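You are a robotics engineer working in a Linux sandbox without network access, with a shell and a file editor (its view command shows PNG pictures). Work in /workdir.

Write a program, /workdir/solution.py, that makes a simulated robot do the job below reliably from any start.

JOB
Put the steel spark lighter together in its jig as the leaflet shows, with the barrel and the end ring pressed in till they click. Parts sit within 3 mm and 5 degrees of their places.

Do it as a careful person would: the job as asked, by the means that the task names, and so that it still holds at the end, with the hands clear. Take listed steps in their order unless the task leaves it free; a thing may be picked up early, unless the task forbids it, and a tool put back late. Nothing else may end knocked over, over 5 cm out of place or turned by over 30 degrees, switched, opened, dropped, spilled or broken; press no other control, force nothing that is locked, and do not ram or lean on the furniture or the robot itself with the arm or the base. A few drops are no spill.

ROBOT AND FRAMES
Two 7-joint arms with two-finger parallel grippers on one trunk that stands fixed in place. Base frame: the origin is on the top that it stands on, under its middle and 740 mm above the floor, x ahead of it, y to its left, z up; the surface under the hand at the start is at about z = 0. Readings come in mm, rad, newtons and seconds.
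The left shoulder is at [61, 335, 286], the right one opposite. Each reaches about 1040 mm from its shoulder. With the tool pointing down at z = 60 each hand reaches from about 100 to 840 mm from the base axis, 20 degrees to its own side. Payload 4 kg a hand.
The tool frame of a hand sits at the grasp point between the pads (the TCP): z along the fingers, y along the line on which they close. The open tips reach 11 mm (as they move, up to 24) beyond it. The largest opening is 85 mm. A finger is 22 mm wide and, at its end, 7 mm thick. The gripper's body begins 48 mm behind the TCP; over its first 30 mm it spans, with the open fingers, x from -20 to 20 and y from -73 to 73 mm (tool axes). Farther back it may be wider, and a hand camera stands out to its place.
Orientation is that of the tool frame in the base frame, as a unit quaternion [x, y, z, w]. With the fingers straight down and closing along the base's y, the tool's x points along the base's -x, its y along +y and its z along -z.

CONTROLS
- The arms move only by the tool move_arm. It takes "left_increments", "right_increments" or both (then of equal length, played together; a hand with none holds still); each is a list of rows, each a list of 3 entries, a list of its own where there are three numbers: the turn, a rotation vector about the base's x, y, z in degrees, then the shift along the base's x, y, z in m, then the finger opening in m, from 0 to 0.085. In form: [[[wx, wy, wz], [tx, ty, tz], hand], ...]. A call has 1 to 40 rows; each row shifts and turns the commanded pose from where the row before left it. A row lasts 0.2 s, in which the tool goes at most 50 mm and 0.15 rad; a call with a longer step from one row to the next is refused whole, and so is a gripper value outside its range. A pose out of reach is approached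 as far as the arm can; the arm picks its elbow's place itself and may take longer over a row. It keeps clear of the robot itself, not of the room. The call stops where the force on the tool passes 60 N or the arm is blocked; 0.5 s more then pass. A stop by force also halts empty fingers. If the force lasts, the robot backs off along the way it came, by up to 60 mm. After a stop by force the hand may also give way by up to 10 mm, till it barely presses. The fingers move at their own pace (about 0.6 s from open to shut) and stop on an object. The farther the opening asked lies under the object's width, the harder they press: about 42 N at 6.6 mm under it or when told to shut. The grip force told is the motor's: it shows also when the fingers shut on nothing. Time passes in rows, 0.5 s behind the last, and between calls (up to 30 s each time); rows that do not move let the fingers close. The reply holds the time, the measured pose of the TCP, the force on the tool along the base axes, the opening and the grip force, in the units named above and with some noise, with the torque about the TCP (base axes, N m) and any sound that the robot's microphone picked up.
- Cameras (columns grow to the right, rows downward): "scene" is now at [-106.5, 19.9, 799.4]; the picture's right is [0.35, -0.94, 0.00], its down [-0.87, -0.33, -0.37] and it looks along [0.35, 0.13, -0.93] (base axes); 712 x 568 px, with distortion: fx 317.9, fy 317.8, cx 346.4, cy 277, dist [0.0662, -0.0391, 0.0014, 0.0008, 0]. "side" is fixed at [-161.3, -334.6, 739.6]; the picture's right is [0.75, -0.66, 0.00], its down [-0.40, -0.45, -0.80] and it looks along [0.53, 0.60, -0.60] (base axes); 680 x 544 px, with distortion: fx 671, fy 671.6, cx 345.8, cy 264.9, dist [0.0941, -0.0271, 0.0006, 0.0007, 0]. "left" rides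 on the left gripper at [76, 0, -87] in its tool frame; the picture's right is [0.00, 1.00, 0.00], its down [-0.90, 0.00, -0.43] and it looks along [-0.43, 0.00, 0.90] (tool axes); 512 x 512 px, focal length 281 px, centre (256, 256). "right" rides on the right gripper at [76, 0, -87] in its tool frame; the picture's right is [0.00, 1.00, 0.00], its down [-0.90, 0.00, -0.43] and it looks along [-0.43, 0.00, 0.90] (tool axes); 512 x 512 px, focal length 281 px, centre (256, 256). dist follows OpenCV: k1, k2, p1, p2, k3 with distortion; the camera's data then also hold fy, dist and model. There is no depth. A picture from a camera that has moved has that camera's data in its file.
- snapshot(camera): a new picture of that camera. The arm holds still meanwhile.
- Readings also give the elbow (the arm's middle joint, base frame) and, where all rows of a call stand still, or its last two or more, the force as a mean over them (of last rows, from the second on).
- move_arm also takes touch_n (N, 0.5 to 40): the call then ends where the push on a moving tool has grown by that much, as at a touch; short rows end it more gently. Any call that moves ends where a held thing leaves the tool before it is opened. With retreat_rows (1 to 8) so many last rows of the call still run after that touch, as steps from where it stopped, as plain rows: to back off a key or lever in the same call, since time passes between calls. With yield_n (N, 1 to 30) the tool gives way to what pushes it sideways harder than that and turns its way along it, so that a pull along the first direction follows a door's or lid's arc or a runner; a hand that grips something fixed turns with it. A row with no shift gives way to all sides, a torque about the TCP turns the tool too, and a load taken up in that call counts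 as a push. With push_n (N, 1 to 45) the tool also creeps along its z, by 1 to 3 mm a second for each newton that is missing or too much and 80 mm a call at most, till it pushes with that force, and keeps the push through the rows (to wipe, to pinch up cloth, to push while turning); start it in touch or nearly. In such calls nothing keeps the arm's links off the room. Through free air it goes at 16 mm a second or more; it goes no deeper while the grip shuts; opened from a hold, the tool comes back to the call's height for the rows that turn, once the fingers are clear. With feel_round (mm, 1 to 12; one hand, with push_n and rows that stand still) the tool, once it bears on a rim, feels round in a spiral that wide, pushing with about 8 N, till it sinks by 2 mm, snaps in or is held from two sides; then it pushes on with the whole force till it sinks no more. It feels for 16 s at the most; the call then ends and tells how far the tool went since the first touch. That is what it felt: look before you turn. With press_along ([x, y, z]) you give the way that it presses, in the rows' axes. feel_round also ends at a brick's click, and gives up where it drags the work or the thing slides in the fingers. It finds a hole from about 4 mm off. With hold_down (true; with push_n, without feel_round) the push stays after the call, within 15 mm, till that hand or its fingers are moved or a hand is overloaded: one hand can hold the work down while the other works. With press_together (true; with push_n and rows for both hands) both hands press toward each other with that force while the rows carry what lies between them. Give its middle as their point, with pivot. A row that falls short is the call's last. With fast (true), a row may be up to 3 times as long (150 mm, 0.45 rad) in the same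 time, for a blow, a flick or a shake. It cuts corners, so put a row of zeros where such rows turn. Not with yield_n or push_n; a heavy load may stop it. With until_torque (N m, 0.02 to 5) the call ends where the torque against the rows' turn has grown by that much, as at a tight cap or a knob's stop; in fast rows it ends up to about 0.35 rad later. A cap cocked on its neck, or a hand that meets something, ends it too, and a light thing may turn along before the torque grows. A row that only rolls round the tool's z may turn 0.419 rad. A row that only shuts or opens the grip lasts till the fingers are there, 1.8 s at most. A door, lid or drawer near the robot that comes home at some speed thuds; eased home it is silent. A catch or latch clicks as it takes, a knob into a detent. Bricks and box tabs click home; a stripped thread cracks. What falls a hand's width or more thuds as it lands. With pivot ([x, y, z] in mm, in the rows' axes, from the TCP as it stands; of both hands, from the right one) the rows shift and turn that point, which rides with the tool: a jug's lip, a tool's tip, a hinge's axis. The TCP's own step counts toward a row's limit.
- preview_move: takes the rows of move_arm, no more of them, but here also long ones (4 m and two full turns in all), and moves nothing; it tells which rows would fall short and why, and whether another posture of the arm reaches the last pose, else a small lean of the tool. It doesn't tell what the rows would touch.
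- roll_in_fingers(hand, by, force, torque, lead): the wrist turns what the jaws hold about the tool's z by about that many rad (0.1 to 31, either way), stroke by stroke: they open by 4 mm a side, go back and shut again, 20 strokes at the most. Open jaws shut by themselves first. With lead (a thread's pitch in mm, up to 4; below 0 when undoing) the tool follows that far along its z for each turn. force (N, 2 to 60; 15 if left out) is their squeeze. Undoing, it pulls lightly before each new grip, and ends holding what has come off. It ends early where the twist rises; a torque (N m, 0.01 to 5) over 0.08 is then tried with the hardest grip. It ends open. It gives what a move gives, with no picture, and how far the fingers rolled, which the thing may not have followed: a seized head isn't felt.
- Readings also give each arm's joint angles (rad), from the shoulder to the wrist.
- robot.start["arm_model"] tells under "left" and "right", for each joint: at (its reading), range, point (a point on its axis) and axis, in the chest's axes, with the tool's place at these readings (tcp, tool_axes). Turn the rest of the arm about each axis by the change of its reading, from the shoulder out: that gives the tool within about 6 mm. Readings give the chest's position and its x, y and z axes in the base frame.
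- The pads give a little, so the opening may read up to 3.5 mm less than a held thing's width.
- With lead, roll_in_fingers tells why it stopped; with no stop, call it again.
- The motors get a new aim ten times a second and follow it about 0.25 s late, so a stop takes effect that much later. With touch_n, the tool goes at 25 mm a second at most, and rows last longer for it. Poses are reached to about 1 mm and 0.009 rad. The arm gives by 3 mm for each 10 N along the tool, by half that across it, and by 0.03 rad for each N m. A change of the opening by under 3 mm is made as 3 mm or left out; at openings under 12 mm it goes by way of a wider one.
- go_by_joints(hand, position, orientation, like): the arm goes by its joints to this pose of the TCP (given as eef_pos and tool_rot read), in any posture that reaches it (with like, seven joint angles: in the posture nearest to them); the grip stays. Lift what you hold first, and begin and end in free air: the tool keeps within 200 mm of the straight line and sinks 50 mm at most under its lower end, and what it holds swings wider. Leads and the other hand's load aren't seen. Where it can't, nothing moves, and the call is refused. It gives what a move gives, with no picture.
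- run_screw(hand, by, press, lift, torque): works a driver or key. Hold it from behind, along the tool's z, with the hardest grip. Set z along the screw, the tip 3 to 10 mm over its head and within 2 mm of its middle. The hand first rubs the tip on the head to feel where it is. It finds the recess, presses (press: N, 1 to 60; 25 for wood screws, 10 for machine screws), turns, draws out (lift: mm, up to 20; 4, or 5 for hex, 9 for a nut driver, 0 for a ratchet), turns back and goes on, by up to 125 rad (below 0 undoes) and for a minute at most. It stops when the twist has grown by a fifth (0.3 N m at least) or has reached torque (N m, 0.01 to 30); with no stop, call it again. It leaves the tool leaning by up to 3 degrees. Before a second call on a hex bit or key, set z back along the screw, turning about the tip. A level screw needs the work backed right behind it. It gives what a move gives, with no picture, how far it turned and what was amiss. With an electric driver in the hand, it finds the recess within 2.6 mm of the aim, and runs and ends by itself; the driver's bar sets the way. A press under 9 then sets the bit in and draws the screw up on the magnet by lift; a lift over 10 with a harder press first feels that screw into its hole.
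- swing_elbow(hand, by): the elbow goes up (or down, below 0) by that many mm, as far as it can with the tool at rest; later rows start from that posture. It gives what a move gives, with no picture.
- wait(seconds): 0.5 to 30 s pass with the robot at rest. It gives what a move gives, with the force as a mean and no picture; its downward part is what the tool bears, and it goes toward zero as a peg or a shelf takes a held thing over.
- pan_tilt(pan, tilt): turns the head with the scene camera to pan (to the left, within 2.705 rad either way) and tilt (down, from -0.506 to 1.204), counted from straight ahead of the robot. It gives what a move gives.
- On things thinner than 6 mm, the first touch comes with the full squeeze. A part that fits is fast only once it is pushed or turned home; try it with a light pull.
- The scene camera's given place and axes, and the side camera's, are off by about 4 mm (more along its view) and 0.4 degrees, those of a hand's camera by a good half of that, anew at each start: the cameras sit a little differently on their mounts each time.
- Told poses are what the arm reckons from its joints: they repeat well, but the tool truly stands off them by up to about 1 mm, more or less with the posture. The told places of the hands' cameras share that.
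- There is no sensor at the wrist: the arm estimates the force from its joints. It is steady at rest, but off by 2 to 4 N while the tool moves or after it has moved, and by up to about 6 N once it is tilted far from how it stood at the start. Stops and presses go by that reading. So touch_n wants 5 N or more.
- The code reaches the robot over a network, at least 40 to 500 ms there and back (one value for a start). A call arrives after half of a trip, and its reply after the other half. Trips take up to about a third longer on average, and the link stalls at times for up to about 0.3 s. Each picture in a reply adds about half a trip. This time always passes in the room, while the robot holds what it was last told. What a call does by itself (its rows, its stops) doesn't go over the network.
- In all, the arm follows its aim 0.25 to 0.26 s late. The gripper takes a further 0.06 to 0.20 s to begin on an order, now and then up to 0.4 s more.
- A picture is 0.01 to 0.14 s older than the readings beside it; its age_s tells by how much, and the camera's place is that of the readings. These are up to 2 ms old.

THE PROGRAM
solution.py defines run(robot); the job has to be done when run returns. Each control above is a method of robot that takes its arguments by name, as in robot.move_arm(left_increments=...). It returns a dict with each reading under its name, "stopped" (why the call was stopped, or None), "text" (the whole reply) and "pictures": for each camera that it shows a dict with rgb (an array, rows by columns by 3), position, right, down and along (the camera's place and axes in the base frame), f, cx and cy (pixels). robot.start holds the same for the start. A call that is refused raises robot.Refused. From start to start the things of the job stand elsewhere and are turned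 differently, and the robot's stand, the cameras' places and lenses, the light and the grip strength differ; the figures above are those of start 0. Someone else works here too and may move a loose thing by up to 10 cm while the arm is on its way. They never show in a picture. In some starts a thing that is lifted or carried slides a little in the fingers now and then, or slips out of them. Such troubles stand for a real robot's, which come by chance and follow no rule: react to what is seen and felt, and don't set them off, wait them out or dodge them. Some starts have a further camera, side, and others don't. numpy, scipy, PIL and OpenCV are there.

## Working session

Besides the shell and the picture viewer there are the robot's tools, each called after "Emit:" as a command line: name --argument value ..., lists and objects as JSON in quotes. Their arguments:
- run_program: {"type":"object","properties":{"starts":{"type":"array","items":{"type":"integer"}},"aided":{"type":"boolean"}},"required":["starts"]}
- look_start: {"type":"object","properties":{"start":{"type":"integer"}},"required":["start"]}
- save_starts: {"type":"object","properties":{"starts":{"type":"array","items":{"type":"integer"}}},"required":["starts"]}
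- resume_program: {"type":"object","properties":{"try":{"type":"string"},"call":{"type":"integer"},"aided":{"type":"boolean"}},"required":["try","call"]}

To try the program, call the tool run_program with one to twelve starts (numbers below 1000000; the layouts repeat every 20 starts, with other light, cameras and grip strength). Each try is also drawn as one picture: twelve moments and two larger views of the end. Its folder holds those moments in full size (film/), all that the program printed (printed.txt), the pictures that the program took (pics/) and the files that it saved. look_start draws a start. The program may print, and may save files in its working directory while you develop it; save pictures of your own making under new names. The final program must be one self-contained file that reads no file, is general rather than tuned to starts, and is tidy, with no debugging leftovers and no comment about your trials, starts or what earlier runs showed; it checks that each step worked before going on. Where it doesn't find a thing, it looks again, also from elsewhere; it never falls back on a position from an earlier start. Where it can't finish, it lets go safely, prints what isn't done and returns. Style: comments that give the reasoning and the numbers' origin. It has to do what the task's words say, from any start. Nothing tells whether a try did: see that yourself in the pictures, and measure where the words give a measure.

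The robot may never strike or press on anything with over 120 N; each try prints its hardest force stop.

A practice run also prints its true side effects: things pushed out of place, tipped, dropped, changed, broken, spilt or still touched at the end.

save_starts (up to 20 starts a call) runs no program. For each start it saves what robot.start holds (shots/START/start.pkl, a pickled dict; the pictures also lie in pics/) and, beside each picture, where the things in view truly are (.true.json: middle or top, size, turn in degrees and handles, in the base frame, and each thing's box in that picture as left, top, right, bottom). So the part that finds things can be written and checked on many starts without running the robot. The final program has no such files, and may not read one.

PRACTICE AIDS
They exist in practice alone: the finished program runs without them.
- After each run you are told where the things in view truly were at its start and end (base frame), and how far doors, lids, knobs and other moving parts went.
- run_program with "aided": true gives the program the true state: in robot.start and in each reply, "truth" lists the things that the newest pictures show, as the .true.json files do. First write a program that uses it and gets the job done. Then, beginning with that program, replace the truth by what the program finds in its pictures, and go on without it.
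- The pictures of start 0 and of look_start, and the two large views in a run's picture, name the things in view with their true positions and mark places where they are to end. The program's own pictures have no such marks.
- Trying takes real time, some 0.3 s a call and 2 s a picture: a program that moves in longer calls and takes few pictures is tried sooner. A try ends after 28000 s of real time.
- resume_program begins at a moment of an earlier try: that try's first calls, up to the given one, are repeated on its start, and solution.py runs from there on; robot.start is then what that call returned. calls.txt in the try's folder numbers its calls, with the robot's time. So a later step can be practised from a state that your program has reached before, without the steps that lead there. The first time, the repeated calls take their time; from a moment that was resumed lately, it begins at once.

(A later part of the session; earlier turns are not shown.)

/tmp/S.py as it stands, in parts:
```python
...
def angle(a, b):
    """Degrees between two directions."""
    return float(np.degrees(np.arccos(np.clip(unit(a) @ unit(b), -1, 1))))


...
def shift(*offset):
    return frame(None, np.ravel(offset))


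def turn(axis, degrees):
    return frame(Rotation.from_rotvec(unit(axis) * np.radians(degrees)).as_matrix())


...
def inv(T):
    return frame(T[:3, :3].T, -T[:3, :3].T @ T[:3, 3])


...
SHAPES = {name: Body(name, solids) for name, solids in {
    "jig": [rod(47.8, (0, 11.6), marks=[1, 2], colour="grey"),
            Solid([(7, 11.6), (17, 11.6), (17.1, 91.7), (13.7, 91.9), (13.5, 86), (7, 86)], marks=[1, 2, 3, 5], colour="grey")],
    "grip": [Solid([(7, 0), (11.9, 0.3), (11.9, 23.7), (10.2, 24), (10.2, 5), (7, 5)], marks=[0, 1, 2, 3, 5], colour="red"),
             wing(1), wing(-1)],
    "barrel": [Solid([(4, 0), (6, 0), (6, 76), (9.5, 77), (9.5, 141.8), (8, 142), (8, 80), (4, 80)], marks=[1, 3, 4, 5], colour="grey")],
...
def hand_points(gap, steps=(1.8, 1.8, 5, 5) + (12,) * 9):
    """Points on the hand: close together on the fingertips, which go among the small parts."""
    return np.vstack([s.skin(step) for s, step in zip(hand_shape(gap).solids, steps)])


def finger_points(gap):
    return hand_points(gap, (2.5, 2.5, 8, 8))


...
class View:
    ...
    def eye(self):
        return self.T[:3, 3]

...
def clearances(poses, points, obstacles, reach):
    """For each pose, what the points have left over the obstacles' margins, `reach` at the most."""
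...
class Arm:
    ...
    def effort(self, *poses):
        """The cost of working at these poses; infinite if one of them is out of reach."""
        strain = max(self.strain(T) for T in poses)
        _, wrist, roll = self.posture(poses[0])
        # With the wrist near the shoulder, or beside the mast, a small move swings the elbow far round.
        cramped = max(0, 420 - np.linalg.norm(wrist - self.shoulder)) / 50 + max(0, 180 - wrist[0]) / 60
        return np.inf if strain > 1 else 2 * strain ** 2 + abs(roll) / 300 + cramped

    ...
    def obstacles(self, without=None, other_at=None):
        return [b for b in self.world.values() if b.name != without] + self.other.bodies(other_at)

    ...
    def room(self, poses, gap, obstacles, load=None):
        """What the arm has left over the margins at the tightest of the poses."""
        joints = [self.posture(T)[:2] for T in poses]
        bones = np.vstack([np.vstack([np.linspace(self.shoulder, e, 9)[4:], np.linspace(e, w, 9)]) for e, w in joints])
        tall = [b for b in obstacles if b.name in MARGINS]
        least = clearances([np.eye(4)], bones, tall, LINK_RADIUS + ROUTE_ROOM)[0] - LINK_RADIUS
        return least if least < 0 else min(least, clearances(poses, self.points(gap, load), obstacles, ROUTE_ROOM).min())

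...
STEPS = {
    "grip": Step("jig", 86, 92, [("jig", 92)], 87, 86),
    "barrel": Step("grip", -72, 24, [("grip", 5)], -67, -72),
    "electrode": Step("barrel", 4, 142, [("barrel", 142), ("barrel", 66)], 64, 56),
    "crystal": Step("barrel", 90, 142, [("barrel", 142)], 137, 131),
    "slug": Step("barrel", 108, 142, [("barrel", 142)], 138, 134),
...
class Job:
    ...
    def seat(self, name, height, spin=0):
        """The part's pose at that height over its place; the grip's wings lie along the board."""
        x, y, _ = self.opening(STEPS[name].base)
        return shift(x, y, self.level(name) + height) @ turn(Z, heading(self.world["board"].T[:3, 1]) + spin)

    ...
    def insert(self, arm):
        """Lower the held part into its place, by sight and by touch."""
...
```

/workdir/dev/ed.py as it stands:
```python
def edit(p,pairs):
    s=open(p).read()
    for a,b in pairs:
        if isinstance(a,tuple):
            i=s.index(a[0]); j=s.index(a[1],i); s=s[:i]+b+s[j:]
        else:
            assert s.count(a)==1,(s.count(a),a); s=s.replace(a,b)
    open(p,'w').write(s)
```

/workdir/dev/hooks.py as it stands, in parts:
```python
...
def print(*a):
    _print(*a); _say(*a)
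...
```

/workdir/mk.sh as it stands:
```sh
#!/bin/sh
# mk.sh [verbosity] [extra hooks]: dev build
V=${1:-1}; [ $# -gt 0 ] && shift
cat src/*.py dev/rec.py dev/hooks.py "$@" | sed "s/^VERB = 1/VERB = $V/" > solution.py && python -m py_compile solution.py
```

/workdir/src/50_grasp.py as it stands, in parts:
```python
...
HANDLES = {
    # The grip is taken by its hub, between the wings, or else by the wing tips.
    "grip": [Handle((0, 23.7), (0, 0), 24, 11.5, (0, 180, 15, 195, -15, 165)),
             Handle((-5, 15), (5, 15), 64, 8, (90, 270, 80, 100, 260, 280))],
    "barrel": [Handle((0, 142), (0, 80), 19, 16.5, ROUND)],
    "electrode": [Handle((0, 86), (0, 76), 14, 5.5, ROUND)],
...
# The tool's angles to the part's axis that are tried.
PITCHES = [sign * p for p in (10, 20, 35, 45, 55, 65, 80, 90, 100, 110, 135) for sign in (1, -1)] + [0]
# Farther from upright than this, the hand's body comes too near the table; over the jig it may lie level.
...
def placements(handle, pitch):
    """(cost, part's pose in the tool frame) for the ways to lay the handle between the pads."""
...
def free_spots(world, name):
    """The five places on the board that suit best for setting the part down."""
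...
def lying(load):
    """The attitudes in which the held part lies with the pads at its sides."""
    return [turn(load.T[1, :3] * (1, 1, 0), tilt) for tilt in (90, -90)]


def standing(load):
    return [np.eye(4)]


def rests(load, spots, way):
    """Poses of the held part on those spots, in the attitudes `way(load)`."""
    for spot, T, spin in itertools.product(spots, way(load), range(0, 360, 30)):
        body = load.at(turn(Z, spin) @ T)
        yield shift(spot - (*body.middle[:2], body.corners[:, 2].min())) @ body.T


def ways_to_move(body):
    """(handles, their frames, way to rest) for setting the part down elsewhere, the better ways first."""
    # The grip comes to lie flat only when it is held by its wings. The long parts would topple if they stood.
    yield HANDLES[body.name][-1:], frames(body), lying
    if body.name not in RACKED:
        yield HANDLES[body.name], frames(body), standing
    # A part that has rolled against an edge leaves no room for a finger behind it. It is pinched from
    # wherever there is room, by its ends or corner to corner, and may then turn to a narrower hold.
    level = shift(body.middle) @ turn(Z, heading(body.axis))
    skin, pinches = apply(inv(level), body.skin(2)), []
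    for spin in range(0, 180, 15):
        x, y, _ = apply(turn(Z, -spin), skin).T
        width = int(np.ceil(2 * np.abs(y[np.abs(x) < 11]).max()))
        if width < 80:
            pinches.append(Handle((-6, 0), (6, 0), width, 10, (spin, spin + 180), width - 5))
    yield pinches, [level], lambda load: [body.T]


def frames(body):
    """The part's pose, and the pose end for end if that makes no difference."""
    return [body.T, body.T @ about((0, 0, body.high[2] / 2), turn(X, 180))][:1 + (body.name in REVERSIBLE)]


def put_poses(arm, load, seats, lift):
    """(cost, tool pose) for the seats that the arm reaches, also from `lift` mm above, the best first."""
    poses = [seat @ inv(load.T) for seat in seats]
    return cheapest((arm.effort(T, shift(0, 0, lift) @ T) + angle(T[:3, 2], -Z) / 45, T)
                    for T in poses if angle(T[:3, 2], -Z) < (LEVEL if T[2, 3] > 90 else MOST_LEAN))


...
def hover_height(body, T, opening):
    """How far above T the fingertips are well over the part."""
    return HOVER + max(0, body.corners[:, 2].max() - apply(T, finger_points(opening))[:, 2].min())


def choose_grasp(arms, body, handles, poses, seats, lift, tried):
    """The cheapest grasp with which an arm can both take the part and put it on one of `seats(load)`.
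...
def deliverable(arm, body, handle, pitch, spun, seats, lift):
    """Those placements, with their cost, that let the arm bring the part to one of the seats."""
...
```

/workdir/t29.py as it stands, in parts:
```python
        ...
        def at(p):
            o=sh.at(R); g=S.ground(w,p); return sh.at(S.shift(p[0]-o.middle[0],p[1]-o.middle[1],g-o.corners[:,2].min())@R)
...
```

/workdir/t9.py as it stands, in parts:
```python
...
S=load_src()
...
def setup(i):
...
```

```bash
cd /workdir; export OMP_NUM_THREADS=1; sed -i 's/(spin, spin + 180), width - 5))/(spin, spin + 180), 6.5))/' src/50_grasp.py; cat > t30.py <<'E'
from t29 import *
J=setup(11); w=J.world
for m,st in S.STEPS.items():
    if m=='ring': break
    w.pop(m)
    if m not in S.HIDDEN: w[m]=S.SHAPES[m].at(J.seat(m,st.seat))
b=S.SHAPES['ring'].at(S.shift(w['board'].foot+(-50,-150,23))@S.turn(S.X,180)); w['ring']=b
sp=S.free_spots(w,'ring'); H=S.HANDLES['ring'][0]; arm=J.arms[1]
for pitch in (135,-135,110,-110):
    pl=S.placements(H,pitch); d=S.deliverable(arm,b,H,pitch,np.eye(4),lambda l:S.rests(l,sp,S.lying),40)
    T=b.T@S.inv(pl[0][1]); load=b.at(pl[0][1])
    print(pitch,len(pl),len(d),'lean',S.angle(T[:3,2],-S.Z),len(S.put_poses(arm,load,S.rests(load,sp,S.lying),40)))
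    ob=arm.obstacles('ring',arm.other.home)
    print('  fingers',S.clearances([b.T@S.inv(h) for _,h in pl],S.finger_points(25),ob,3).round(1)[:30])
    print('  hand',S.clearances([b.T@S.inv(h) for _,h in pl],S.hand_points(34),ob,9).round(1)[:30])
    print('  cost',np.array([c for c,_ in pl]).round(1)[:30])
E
python t30.py
```

```text
135 32 19 lean 45.00000000000001 17
  fingers [-4.2 -6.3 -2.1 -3.5 -5.6 -0.6 -6.3 -5.6 -1.4  0.1 -2.8 -6.3 -6.4  0.8 -0.6 -4.9  1.5 -2.1 -6.3 -6.   0.1 -4.2 -6.4  2.2 -6.5 -6.3 -6.3  2.9  3.  -6.3]
  hand [-3.7 -5.8 -1.6 -3.  -6.  -0.1 -6.4 -5.1 -0.8  0.6 -2.3 -6.5 -6.5  1.3 -0.1 -4.4  2.  -1.6 -6.5 -6.5  0.6 -3.7 -6.4  2.7 -6.3 -6.1 -5.8  3.4  4.1 -6.5]
  cost [0.1 0.3 0.4 0.5 0.6 0.7 0.7 0.8 0.8 0.9 1.  1.1 1.1 1.2 1.3 1.3 1.6 1.6 1.6 1.6 1.7 1.9 1.9 2.  2.1 2.2 2.2 2.2 2.3 2.3]
-135 32 19 lean 45.00000000000001 36
  fingers [-4.2 -6.3 -2.1 -3.5 -5.6 -0.6 -6.3 -5.6 -1.4  0.1 -2.8 -6.3 -6.4  0.8 -0.6 -4.9  1.5 -2.1 -6.3 -6.   0.1 -4.2 -6.4  2.2 -6.5 -6.3 -6.3  2.9  3.  -6.3]
  hand [-3.7 -5.8 -1.6 -3.  -6.  -0.1 -6.4 -5.1 -0.8  0.6 -2.3 -6.5 -6.5  1.3 -0.1 -4.4  2.  -1.6 -6.5 -6.5  0.6 -3.7 -6.4  2.7 -6.3 -6.1 -5.8  3.4  4.1 -6.5]
  cost [0.1 0.3 0.4 0.5 0.6 0.7 0.7 0.8 0.8 0.9 1.  1.1 1.1 1.2 1.3 1.3 1.6 1.6 1.6 1.6 1.7 1.9 1.9 2.  2.1 2.2 2.2 2.2 2.3 2.3]
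110 23 23 lean 70.00000000000001 33
  fingers [-6.2 -3.4 -6.  -5.9 -0.6 -6.3 -3.1 -6.4 -6.4 -0.2 -6.3 -6.5 -2.7  2.2 -5.5 -6.2  2.6  0.1 -6.4 -6.4  2.9 -7.2 -5.9]
  hand [-61.3 -59.4 -63.3 -62.1 -57.5 -64.4 -60.2 -65.2 -64.  -58.2 -65.6 -66.4 -60.9 -55.6 -62.9 -66.  -56.3 -59.  -64.8 -67.1 -57.1 -67.5 -65.3]
  cost [0.  0.3 0.3 0.5 0.5 0.5 0.5 0.7 0.8 1.  1.1 1.4 1.4 1.5 1.5 1.5 1.7 1.7 1.8 2.  2.2 2.4 2.5]
-110 23 23 lean 70.00000000000001 41
  fingers [-6.2 -3.4 -6.  -5.9 -0.6 -6.3 -3.1 -6.4 -6.4 -0.2 -6.3 -6.5 -2.7  2.2 -5.5 -6.2  2.6  0.1 -6.4 -6.4  2.9 -7.2 -5.9]
  hand [ -6.   -3.1  -6.3  -5.6  -0.3  -8.   -2.8  -7.7  -6.4   0.  -11.2 -10.8  -2.5   2.5  -5.3  -7.3   2.8   0.4  -6.4 -10.5   3.2 -14.   -7. ]
  cost [0.  0.3 0.3 0.5 0.5 0.5 0.5 0.7 0.8 1.  1.1 1.4 1.4 1.5 1.5 1.5 1.7 1.7 1.8 2.  2.2 2.4 2.5]
```

```bash
cd /workdir; export OMP_NUM_THREADS=1; cat >> t30.py <<'E'
print('---')
g=S.choose_grasp(J.arms,b,[H],S.frames(b),lambda l:S.rests(l,sp,S.lying),40,[]); print(g and g.cost)
for arm in J.arms:
  for pitch in (135,-135):
    pl=S.placements(H,pitch); o=[]
    for spin in range(0,360,30):
        T=b.T@S.turn(S.Z,spin)@S.inv(pl[13][1]); way=[S.shift(0,0,z)@T for z in np.linspace(0,S.hover_height(b,T,41),5)]
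        o.append('%.1f/%.1f'%(arm.effort(T,S.shift(0,0,40)@T),arm.room(way,41,arm.obstacles('ring',arm.other.home)+[b])))
    print(arm.side,pitch,*o)
E
python t30.py | sed -n '/---/,$p'; sed -n '/^def choose_grasp/,/^def deliverable/p' src/50_grasp.py
```

```text
---
None
left 135 0.3/1.7 inf/0.4 inf/1.7 inf/1.7 0.6/-0.8 1.3/-34.1 1.8/1.7 inf/1.7 inf/1.7 inf/-5.5 0.1/-6.1 0.1/1.7
left -135 2.9/1.7 inf/1.7 inf/1.7 inf/1.7 1.4/-5.3 0.8/1.7 1.0/1.7 inf/1.7 inf/1.7 inf/1.7 1.1/-0.8 2.0/-34.1
right 135 0.0/1.7 0.1/0.4 1.2/1.7 inf/1.7 inf/1.7 inf/-34.1 inf/1.7 3.4/1.7 0.1/1.7 0.0/-5.5 0.0/-6.1 0.0/1.7
right -135 inf/1.7 inf/1.7 inf/1.7 inf/1.7 inf/-5.3 inf/1.7 inf/1.7 inf/1.7 inf/1.7 inf/1.7 inf/1.7 inf/-34.1
def choose_grasp(arms, body, handles, poses, seats, lift, tried):
    """The cheapest grasp with which an arm can both take the part and put it on one of `seats(load)`.

    The handles are given in the frames `poses`. The first of the arms is preferred,
    and so is a grasp unlike those `tried` before. None if there is no such grasp.
    """
    options = []
    for P, handle, pitch in itertools.product(poses, handles, PITCHES):
        # A round part's x is counted from its steepest way up, so that the pads can close level.
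        zero = heading(P[2, :3]) if handle.spins is ROUND and body.tilt > 4 else 0
        for spin in handle.spins:
            T = P @ turn(Z, zero + spin) @ inv(placements(handle, pitch)[0][1])
            lean, skew = angle(T[:3, 2], -Z), abs(angle(T[:3, 1], Z) - 90)
            if lean < MOST_LEAN and skew < 22:
                aslant = 0 if handle.spins is ROUND else abs(np.sin(np.radians(2 * spin)))
                cost = (lean + abs(pitch) + 2 * skew) / 30 + aslant + handle.width / 40
                for i, arm in enumerate(arms):
                    repeats = sum(g.arm is arm and np.linalg.norm(turn_vector(g.T, T)) < 0.6 for g in tried)
                    total = cost + arm.effort(T, shift(0, 0, 40) @ T) + 0.3 * i + 0.4 * repeats
                    options.append((total, arm, P @ turn(Z, zero + spin), handle, pitch))
    best, puts = Grasp(np.inf, *[None] * 5), {}
    for cost, arm, P, handle, pitch in cheapest(options):
        if cost >= best.cost:
            break
        obstacles = arm.obstacles(body.name, arm.other.home)
        spun = inv(P) @ body.T if handle.spins is not ROUND else np.eye(4)
        key = (arm.side, handle, pitch, round(heading(spun[:3, 0])))
        if key not in puts:
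            puts[key] = deliverable(arm, body, handle, pitch, spun, seats, lift)
        if not puts[key]:
            continue
        for slack in SLACKS:
            opening = min(handle.width + slack, 85)
            tools = [P @ inv(held) for _, held in puts[key]]
            spare = np.minimum(*(clearances(tools, finger_points(gap), obstacles, 3) for gap in (handle.width, opening)))
            totals = [cost + extra + (3 - s) / 5 + (SLACKS[0] - slack) / 15 if s >= 0 else np.inf
                      for (extra, _), s in zip(puts[key], spare)]
            i = int(np.argmin(totals))
            if totals[i] < best.cost:
                way = [shift(0, 0, z) @ tools[i] for z in np.linspace(0, hover_height(body, tools[i], opening), 5)]
                if arm.room(way, opening, obstacles + [body]) >= 0:
                    best = Grasp(totals[i], arm, tools[i], body.at(puts[key][i][1] @ spun), handle, opening)
    return best if best.arm else None


def deliverable(arm, body, handle, pitch, spun, seats, lift):
```

```bash
cd /workdir; export OMP_NUM_THREADS=1; python - <<'E'
import sys; sys.path.insert(0,'dev')
from ed import edit
edit('src/50_grasp.py', [
("100, 110, 135) for sign","100, 110, 135, 150) for sign"),
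(('    return [turn(load.T[1, :3] * (1, 1, 0), tilt)','\n\ndef standing'),
'''    # A ring that is upside down can't be turned a full quarter; it tips over the last 10 degrees by itself.
    tilt = 100 if load.name == "ring" else 90
    return [turn(load.T[1, :3] * (1, 1, 0), sign * tilt) for sign in (1, -1)]
''')])
E
timeout 570 python t29.py 100 80 ring ring slug crystal plunger grip > /tmp/drop2.txt 2>&1; grep -c . /tmp/drop2.txt; grep -v ": direct" /tmp/drop2.txt
```

```text
80
100 L16 ring flip h125 board [-115. -209.   17.] leaf -253: lying(10.2,w25) direct t4
101 L6 ring flip h39 board [-77.   7.  17.] leaf -242: lying(10.7,w25) direct t4
102 L11 slug lie h121 board [150. -95.   7.] leaf -8: <lambda>(4.7,w19) direct t27
106 L12 ring flip h105 board [ -28. -294.    6.] leaf -198: lying(11.1,w25) direct t3
117 L4 grip flip h147 board [ 37. 256.  23.] leaf -128: <lambda>(1.0,w24) <lambda>(1.0,w24) <lambda>(1.0,w24) <lambda>(1.0,w24) LOOP t16
118 L9 ring flip h68 board [ -97. -150.   17.] leaf -252: lying(10.2,w25) direct t4
125 L11 ring flip h88 board [-96. -46.  17.] leaf -253: lying(10.2,w25) direct t4
129 L12 grip lie h174 board [-96. 172.  23.] leaf -266: <lambda>(1.0,w25) direct t16
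134 L16 plunger lie h106 board [119. -62.  18.] leaf -27: <lambda>(2.2,w53) direct t17
137 L11 ring flip h9 board [-107.  -36.   17.] leaf -264: lying(10.2,w25) direct t4
138 L14 slug lie h144 board [   0. -290.    7.] leaf -139: <lambda>(3.0,w19) direct t16
139 L11 crystal lie h118 board [ 33. 129.  18.] leaf -124: <lambda>(4.4,w22) direct t25
147 L0 grip flip h12 board [-47. 189.  23.] leaf -211: <lambda>(1.9,w24) <lambda>(1.9,w24) <lambda>(2.0,w24) <lambda>(2.1,w33) LOOP t17
151 L15 crystal lie h40 board [-131.  -17.    7.] leaf -275: <lambda>(3.6,w23) direct t12
153 L15 grip flip h106 board [ -1. 121.  23.] leaf -144: <lambda>(1.1,w24) <lambda>(1.0,w24) <lambda>(1.0,w24) <lambda>(1.0,w24) LOOP t11
159 L18 grip flip h48 board [ 93. 253.  23.] leaf -70: lying(13.4,w64) direct t4
165 L13 grip lie h118 board [18. 86. 23.] leaf -146: <lambda>(4.0,w38) direct t22
175 L15 crystal lie h99 board [-68. -53.  18.] leaf -212: <lambda>(1.8,w19) direct t15
177 L15 grip lie h23 board [-32.  68.  23.] leaf -176: lying(14.1,w64) direct t9
179 L19 ring flip h69 board [-155.  192.    6.] leaf -318: lying(10.2,w25) direct t3
```

```bash
cd /workdir; ./mk.sh 2
```

```text
(no output)
```

Emit:
run_program --starts '[118,67]' --aided true

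```text
start 118: the program ran to its end; ended at 733 s after 334 calls; force stops 0; side effects: none; picture: runs/035_start118/film.png
truly, at the start (base frame, mm): finger grip middle [411.0, 218.0, 23.0], turned 20.0 degrees; long electrode middle [368.0, 128.0, 54.0], turned -90.0 degrees; piezo crystal middle [248.0, -213.0, 20.0], turned -21.0 degrees; striker slug middle [446.0, -181.0, 7.0], turned -43.0 degrees; push plunger middle [385.0, -257.0, 37.0], turned -152.0 degrees; steel barrel middle [367.0, 68.0, 82.0], turned -90.0 degrees; end ring middle [266.0, 77.0, 17.0], turned -20.0 degrees; spark lighter leaflet middle [565.0, -30.0, 133.0], turned -90.0 degrees; upright jig middle [315.0, -30.0, 57.0], turned -90.0 degrees; spark lighter board middle [305.0, -30.0, 28.0], turned -90.0 degrees
truly, at the end (base frame, mm): finger grip middle [316.0, -30.0, 109.0], turned 89.0 degrees; long electrode middle [316.0, -30.0, 72.0], turned -118.0 degrees; piezo crystal middle [316.0, -30.0, 124.0], turned -16.0 degrees; striker slug middle [316.0, -30.0, 140.0], turned 89.0 degrees; push plunger middle [316.0, -31.0, 173.0], turned -109.0 degrees; steel barrel middle [316.0, -30.0, 96.0], turned -61.0 degrees; end ring middle [316.0, -30.0, 165.0], turned -19.0 degrees
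The lighter is put together, and the barrel and the ring have clicked.
END t=733 calls=334 cpu=86

start 67: the program ran to its end; ended at 735 s after 349 calls; force stops 0; side effects: none; picture: runs/035_start67/film.png
truly, at the start (base frame, mm): finger grip middle [251.0, 335.0, 23.0], turned -35.0 degrees; long electrode middle [318.0, 278.0, 54.0], turned -90.0 degrees; piezo crystal middle [161.0, 47.0, 20.0], turned -103.0 degrees; striker slug middle [357.0, 9.0, 18.0], turned -102.0 degrees; push plunger middle [402.0, 116.0, 15.0], turned 85.0 degrees; steel barrel middle [317.0, 218.0, 82.0], turned -90.0 degrees; end ring middle [339.0, 158.0, 17.0], turned 9.0 degrees; spark lighter leaflet middle [516.0, 82.0, 133.0], turned -89.0 degrees; upright jig middle [265.0, 120.0, 57.0], turned -90.0 degrees; spark lighter board middle [255.0, 120.0, 28.0], turned -90.0 degrees
truly, at the end (base frame, mm): finger grip middle [265.0, 120.0, 109.0], turned -91.0 degrees; long electrode middle [265.0, 120.0, 72.0], turned -6.0 degrees; piezo crystal middle [264.0, 120.0, 124.0], turned -122.0 degrees; striker slug middle [264.0, 120.0, 140.0], turned -85.0 degrees; push plunger middle [265.0, 121.0, 173.0], turned -163.0 degrees; steel barrel middle [265.0, 120.0, 96.0], turned -29.0 degrees; end ring middle [265.0, 120.0, 165.0], turned 10.0 degrees
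The lighter is put together, and the barrel and the ring have clicked.
END t=735 calls=349 cpu=90
```

```bash
cd /workdir; ls; wc -l src/*.py; cat mk.sh; cat src/10_geometry.py src/20_shapes.py
```

```text
__pycache__
a.png
b.png
calls.py
dev
m_side.png
m_side2.png
mk.sh
mont.py
pics
pics.py
runs
sc.py
shots
solution.py
src
start0
t1.py
t10.py
t11.py
t12.py
t13.py
t14.py
t15.py
t16.py
t17.py
t18.py
t19.py
t2.py
t20.py
t21.py
t22.py
t23.py
t24.py
t25.py
t26.py
t27.py
t28.py
t29.py
t3.py
t30.py
t4.py
t5.py
t6.py
t7.py
t8.py
t9.py
tab.py
  216 src/10_geometry.py
   68 src/20_shapes.py
  227 src/30_fit.py
  194 src/35_find.py
  302 src/40_arms.py
  251 src/50_grasp.py
  600 src/60_job.py
 1858 total
#!/bin/sh
# mk.sh [verbosity] [extra hooks]: dev build
V=${1:-1}; [ $# -gt 0 ] && shift
cat src/*.py dev/rec.py dev/hooks.py "$@" | sed "s/^VERB = 1/VERB = $V/" > solution.py && python -m py_compile solution.py
import collections
import contextlib
import functools
import itertools

import cv2
import numpy as np
from scipy.spatial.transform import Rotation

X, Y, Z = np.eye(3)


# --------------------------------------------------------------------------
# Frames (4 x 4 matrices, mm) and solids
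# --------------------------------------------------------------------------

def unit(v):
    return v / np.maximum(np.linalg.norm(v, axis=-1, keepdims=True), 1e-9)


def angle(a, b):
    """Degrees between two directions."""
    return float(np.degrees(np.arccos(np.clip(unit(a) @ unit(b), -1, 1))))


def frame(rotation=None, origin=(0, 0, 0)):
    T = np.eye(4)
    if rotation is not None:
        T[:3, :3] = rotation
    T[:3, 3] = origin
    return T


def shift(*offset):
    return frame(None, np.ravel(offset))


def turn(axis, degrees):
    return frame(Rotation.from_rotvec(unit(axis) * np.radians(degrees)).as_matrix())


def swing(a, b):
    """The shortest turn that takes direction a to direction b."""
    axis = np.cross(a, b)
    return turn(axis if np.linalg.norm(axis) > 1e-9 else X, angle(a, b))


def about(point, T):
    return shift(point) @ T @ shift(-np.asarray(point))


def inv(T):
    return frame(T[:3, :3].T, -T[:3, :3].T @ T[:3, 3])


def apply(T, points):
    return np.asarray(points, float) @ T[:3, :3].T + T[:3, 3]


def turn_vector(A, B):
    """The rotation vector (rad, base axes) that takes frame A's axes to B's."""
    return Rotation.from_matrix(B[:3, :3] @ A[:3, :3].T).as_rotvec()


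def heading(v):
    return float(np.degrees(np.arctan2(v[1], v[0])))


def wrap(degrees, period=360):
    return (degrees + period / 2) % period - period / 2


def spaced(a, b, step):
    """Points about `step` apart on the segment from a to b, without its ends."""
    n = max(1, int(np.linalg.norm(b - a) / step))
    return a + (np.arange(n)[:, None] + 0.5) / n * (b - a)


class Solid:
    """An anticlockwise outline, turned about z (r, z) or drawn along y (x, z).

    `marks` lists the corners of the outline that show as edges in a picture,
    `colour` names the colour class that the solid has, if it has one.
    """

    def __init__(self, outline, y=None, marks=None, colour=None):
        self.outline = np.array(outline, float)
        self.y = y
        self.marks = range(len(outline)) if marks is None else marks
        self.colour = colour
        (u0, z0), (u1, z1) = self.outline.min(0), self.outline.max(0)
        self.low = np.array([u0, y[0], z0] if y else [-u1, -u1, z0])
        self.high = np.array([u1, y[1], z1] if y else [u1, u1, z1])
        self.corners = np.vstack([[(u, y[0], z), (u, y[1], z)] if y else circle(u, z, 2.5)[0] for u, z in self.outline])

    def sides(self):
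        return zip(self.outline, np.roll(self.outline, -1, 0))

    def distance(self, points, reach):
        """Signed distance of each point; anything beyond `reach` reads as `reach`."""
        result = np.full(len(points), float(reach))
        near = np.all((points > self.low - reach) & (points < self.high + reach), 1)
        if not near.any():
            return result
        x, y, z = points[near].T
        u = x if self.y else np.hypot(x, y)
        squared, inside = np.full(len(u), np.inf), np.zeros(len(u), bool)
        for (u0, z0), (u1, z1) in self.sides():
            if not self.y and u0 == u1 == 0:
                continue
            du, dz = u1 - u0, z1 - z0
            t = np.clip(((u - u0) * du + (z - z0) * dz) / (du * du + dz * dz), 0, 1)
            squared = np.minimum(squared, (u - u0 - t * du) ** 2 + (z - z0 - t * dz) ** 2)
            if dz:
                inside ^= ((z0 > z) != (z1 > z)) & (u < u0 + (z - z0) * du / dz)
        d = np.sqrt(squared) * np.where(inside, -1, 1)
        if self.y:
            side = np.maximum(self.y[0] - y, y - self.y[1])
            d = np.where((d > 0) & (side > 0), np.hypot(d, side), np.maximum(d, side))
        result[near] = np.minimum(d, reach)
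        return result

    def skin(self, step):
        """Points on the surface, about `step` apart, the corners among them."""
        profile = np.vstack([np.vstack([a, spaced(a, b, step)]) for a, b in self.sides()])
        if self.y:
            xs, ys, zs = (np.linspace(a, b, 2 + int((b - a) / step)) for a, b in zip(self.low, self.high))
            ends = np.array(list(itertools.product(xs[1:-1], self.y, zs[1:-1]))).reshape(-1, 3)
            return np.vstack([[(u, y, z) for u, z in profile for y in ys], ends[self.distance(ends, 1) <= 0]])
        return np.vstack([circle(r, z, step)[0] for r, z in profile if r > 0])

    def edges(self, eye, step):
        """Points and tangents of the creases and of the outline as seen from `eye`."""
        curves, lines = [], []
        if self.y:
            for a, b in self.sides():
                lines += [((a[0], y, a[1]), (b[0], y, b[1])) for y in self.y if len(self.marks)]
            for u, z in self.outline[list(self.marks)]:
                lines.append(((u, self.y[0], z), (u, self.y[1], z)))
        else:
            curves = [circle(r, z, step) for r, z in self.outline[list(self.marks)] if r > 0]
            for (r0, z0), (r1, z1) in self.sides():
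                if z1 - z0 < 2 or r0 == 0:
                    continue
                # The sight line grazes a cone where it stands square to its normal.
                grazing = (r0 + (r1 - r0) / (z1 - z0) * (eye[2] - z0)) / max(np.hypot(*eye[:2]), 1e-6)
                if abs(grazing) < 1:
                    for a in np.arctan2(eye[1], eye[0]) + np.arccos(grazing) * np.array([-1, 1]):
                        c, s = np.cos(a), np.sin(a)
                        lines.append(((r0 * c, r0 * s, z0), (r1 * c, r1 * s, z1)))
        for a, b in np.array(lines, float):
            points = spaced(a, b, step)
            curves.append((points, np.tile(unit(b - a), (len(points), 1))))
        return curves


def circle(r, z, step):
    a = np.linspace(0, 2 * np.pi, max(8, int(2 * np.pi * r / step)), endpoint=False)
    c, s = np.cos(a), np.sin(a)
    return np.c_[r * c, r * s, z + 0 * a], np.c_[-s, c, 0 * a]


def box(x, y, z, **options):
    return Solid([(x[0], z[0]), (x[1], z[0]), (x[1], z[1]), (x[0], z[1])], sorted(y), **options)


def rod(r, z, **options):
    return Solid([(0, z[0]), (r, z[0]), (r, z[1]), (0, z[1])], **options)


class Body:
    """Solids at a pose in the base frame."""

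    def __init__(self, name, solids, T=None):
        self.name, self.solids = name, solids
        self.T = np.eye(4) if T is None else T
        self.low = np.min([s.low for s in solids], 0)
        self.high = np.max([s.high for s in solids], 0)

    def at(self, T):
        return Body(self.name, self.solids, T)

    @property
    def foot(self):
        return self.T[:3, 3]

    @property
    def axis(self):
        return self.T[:3, 2]

    @property
    def middle(self):
        return apply(self.T, (self.low + self.high) / 2)

    @property
    def top(self):
        return apply(self.T, (0, 0, self.high[2]))

    @property
    def tilt(self):
        return angle(self.axis, Z)

    @property
    def corners(self):
        return apply(self.T, np.vstack([s.corners for s in self.solids]))

    def skin(self, step):
        return apply(self.T, np.vstack([s.skin(step) for s in self.solids]))

    def distance(self, points, reach):
        local = apply(inv(self.T), points)
        result = np.full(len(points), float(reach))
        near = np.all((local > self.low - reach) & (local < self.high + reach), 1)
        if near.any():
            result[near] = np.min([s.distance(local[near], reach) for s in self.solids], 0)
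        return result


# --------------------------------------------------------------------------
# The kit and the robot. All sizes (mm) are measured in close hand-camera
# pictures. A part's origin is the middle of its foot, z runs up its axis.
# --------------------------------------------------------------------------

def wing(sign):
    outline = [(11.5, 12.1), (17, 15.8), (20.9, 16.3), (25.7, 16.3), (30.5, 13.8), (31.9, 15.3), (27.2, 21.2), (19.7, 23), (11.5, 23.3)]
    return Solid([(sign * x, z) for x, z in outline][::sign], (-5.1, 5.1), marks=[5, 6] if sign > 0 else [3, 2], colour="red")


SHAPES = {name: Body(name, solids) for name, solids in {
    "jig": [rod(47.8, (0, 11.6), marks=[1, 2], colour="grey"),
            Solid([(7, 11.6), (17, 11.6), (17.1, 91.7), (13.7, 91.9), (13.5, 86), (7, 86)], marks=[1, 2, 3, 5], colour="grey")],
    "grip": [Solid([(7, 0), (11.9, 0.3), (11.9, 23.7), (10.2, 24), (10.2, 5), (7, 5)], marks=[0, 1, 2, 3, 5], colour="red"),
             wing(1), wing(-1)],
    "barrel": [Solid([(4, 0), (6, 0), (6, 76), (9.5, 77), (9.5, 141.8), (8, 142), (8, 80), (4, 80)], marks=[1, 3, 4, 5], colour="grey")],
    "electrode": [Solid([(0, 0), (0.7, 0), (0.7, 5), (3.5, 9), (3.5, 76), (0, 76)], marks=[], colour="grey"),
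                  Solid([(0, 76), (7, 76.2), (7, 85.8), (2.8, 86), (0, 86)], marks=[1, 2, 3], colour="grey")],
    "crystal": [Solid([(0, 0), (4.4, 0), (6.9, 0.3), (6.9, 17.7), (4.4, 18), (0, 18)], marks=[1, 2, 3, 4], colour="yellow")],
    "slug": [Solid([(0, 0), (6.85, 0.3), (6.85, 13.7), (0, 14)], colour="black")],
    "plunger": [Solid([(0, 0), (6.9, 0.5), (6.9, 14.6), (5.2, 15), (5.2, 44.5), (0, 44.5)], marks=[1, 2]),
                Solid([(0, 44.5), (5.5, 44.5), (5.5, 49.7), (4.4, 51.9), (0, 53)], marks=[1, 3], colour="red")],
    "ring": [Solid([(10, 0), (12.35, 0.3), (12.35, 11.7), (5.8, 12), (5.8, 8), (10, 8)], marks=[0, 1, 2, 3], colour="black")],
    # The board with its rack and its holder block; x points away from the robot.
    "board": [box((-120, 120), (-280, 280), (0, 11)),
              box((44.5, 80.5), (75.5, 180.5), (11, 56)),
              box((28, 64), (-223, -187), (11, 27))],
    # The leaflet stands like a tent; its origin is the middle of its front edge.
    "leaflet": [Solid([(0, 0), (193, 0), (96.5, 265)], (-210, 210))],
    # The wall is close behind the leaflet.
    "wall": [box((193, 600), (-2000, 2000), (0, 2000))],
    "table": [box((-2000, 2000), (-2000, 2000), (-100, 0))],
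    # The head's mast with its foot plate, and the columns that the arms stand on.
    "robot": [Solid([(-110, 0), (80, 0), (80, 125), (20, 135), (-70, 860), (-200, 860)], (-45, 45)),
              box((5, 115), (275, 385), (0, 345)), box((5, 115), (-385, -275), (0, 345))],
}.items()}

DOWN = frame(np.diag([-1.0, 1.0, -1.0]))
LENS = np.array([76, 0, -87.0])


def fingertip(gap):
    """How far the tips reach beyond the TCP at that gap, as found by touching the table."""
    return float(np.interp(gap, [0, 14, 25, 45, 65, 85], [23.9, 24.4, 23.7, 22.1, 17.6, 11.1]))


@functools.lru_cache(None)
def hand_shape(gap):
    """The hand's envelope in the tool frame: fingers first, the camera last."""
    t, g = fingertip(gap), gap / 2
    solids = [box((-x, x), (side * g, side * y), z) for x, y, z in [
        (11, g + 7.5, (t - 6, t)), (11, g + 14.5, (t - 36, t - 5)),
        (14, min(g + 36, 75), (t - 52, t - 36)), (18, 75, (-92, t - 50))] for side in (1, -1)]
    return Body("hand", solids + [
        box((-20, 20), (-42, 42), (-100, -48)), rod(40, (-340, -98)), box((-56, -31), (-32, 32), (-118, -80)),
        box((35, 80), (-48, 48), (-166, -135)), box((35, 99), (-12, 12), (-113, -80))])


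@functools.lru_cache(None)
def hand_points(gap, steps=(1.8, 1.8, 5, 5) + (12,) * 9):
    """Points on the hand: close together on the fingertips, which go among the small parts."""
    return np.vstack([s.skin(step) for s, step in zip(hand_shape(gap).solids, steps)])


def finger_points(gap):
    return hand_points(gap, (2.5, 2.5, 8, 8))
```

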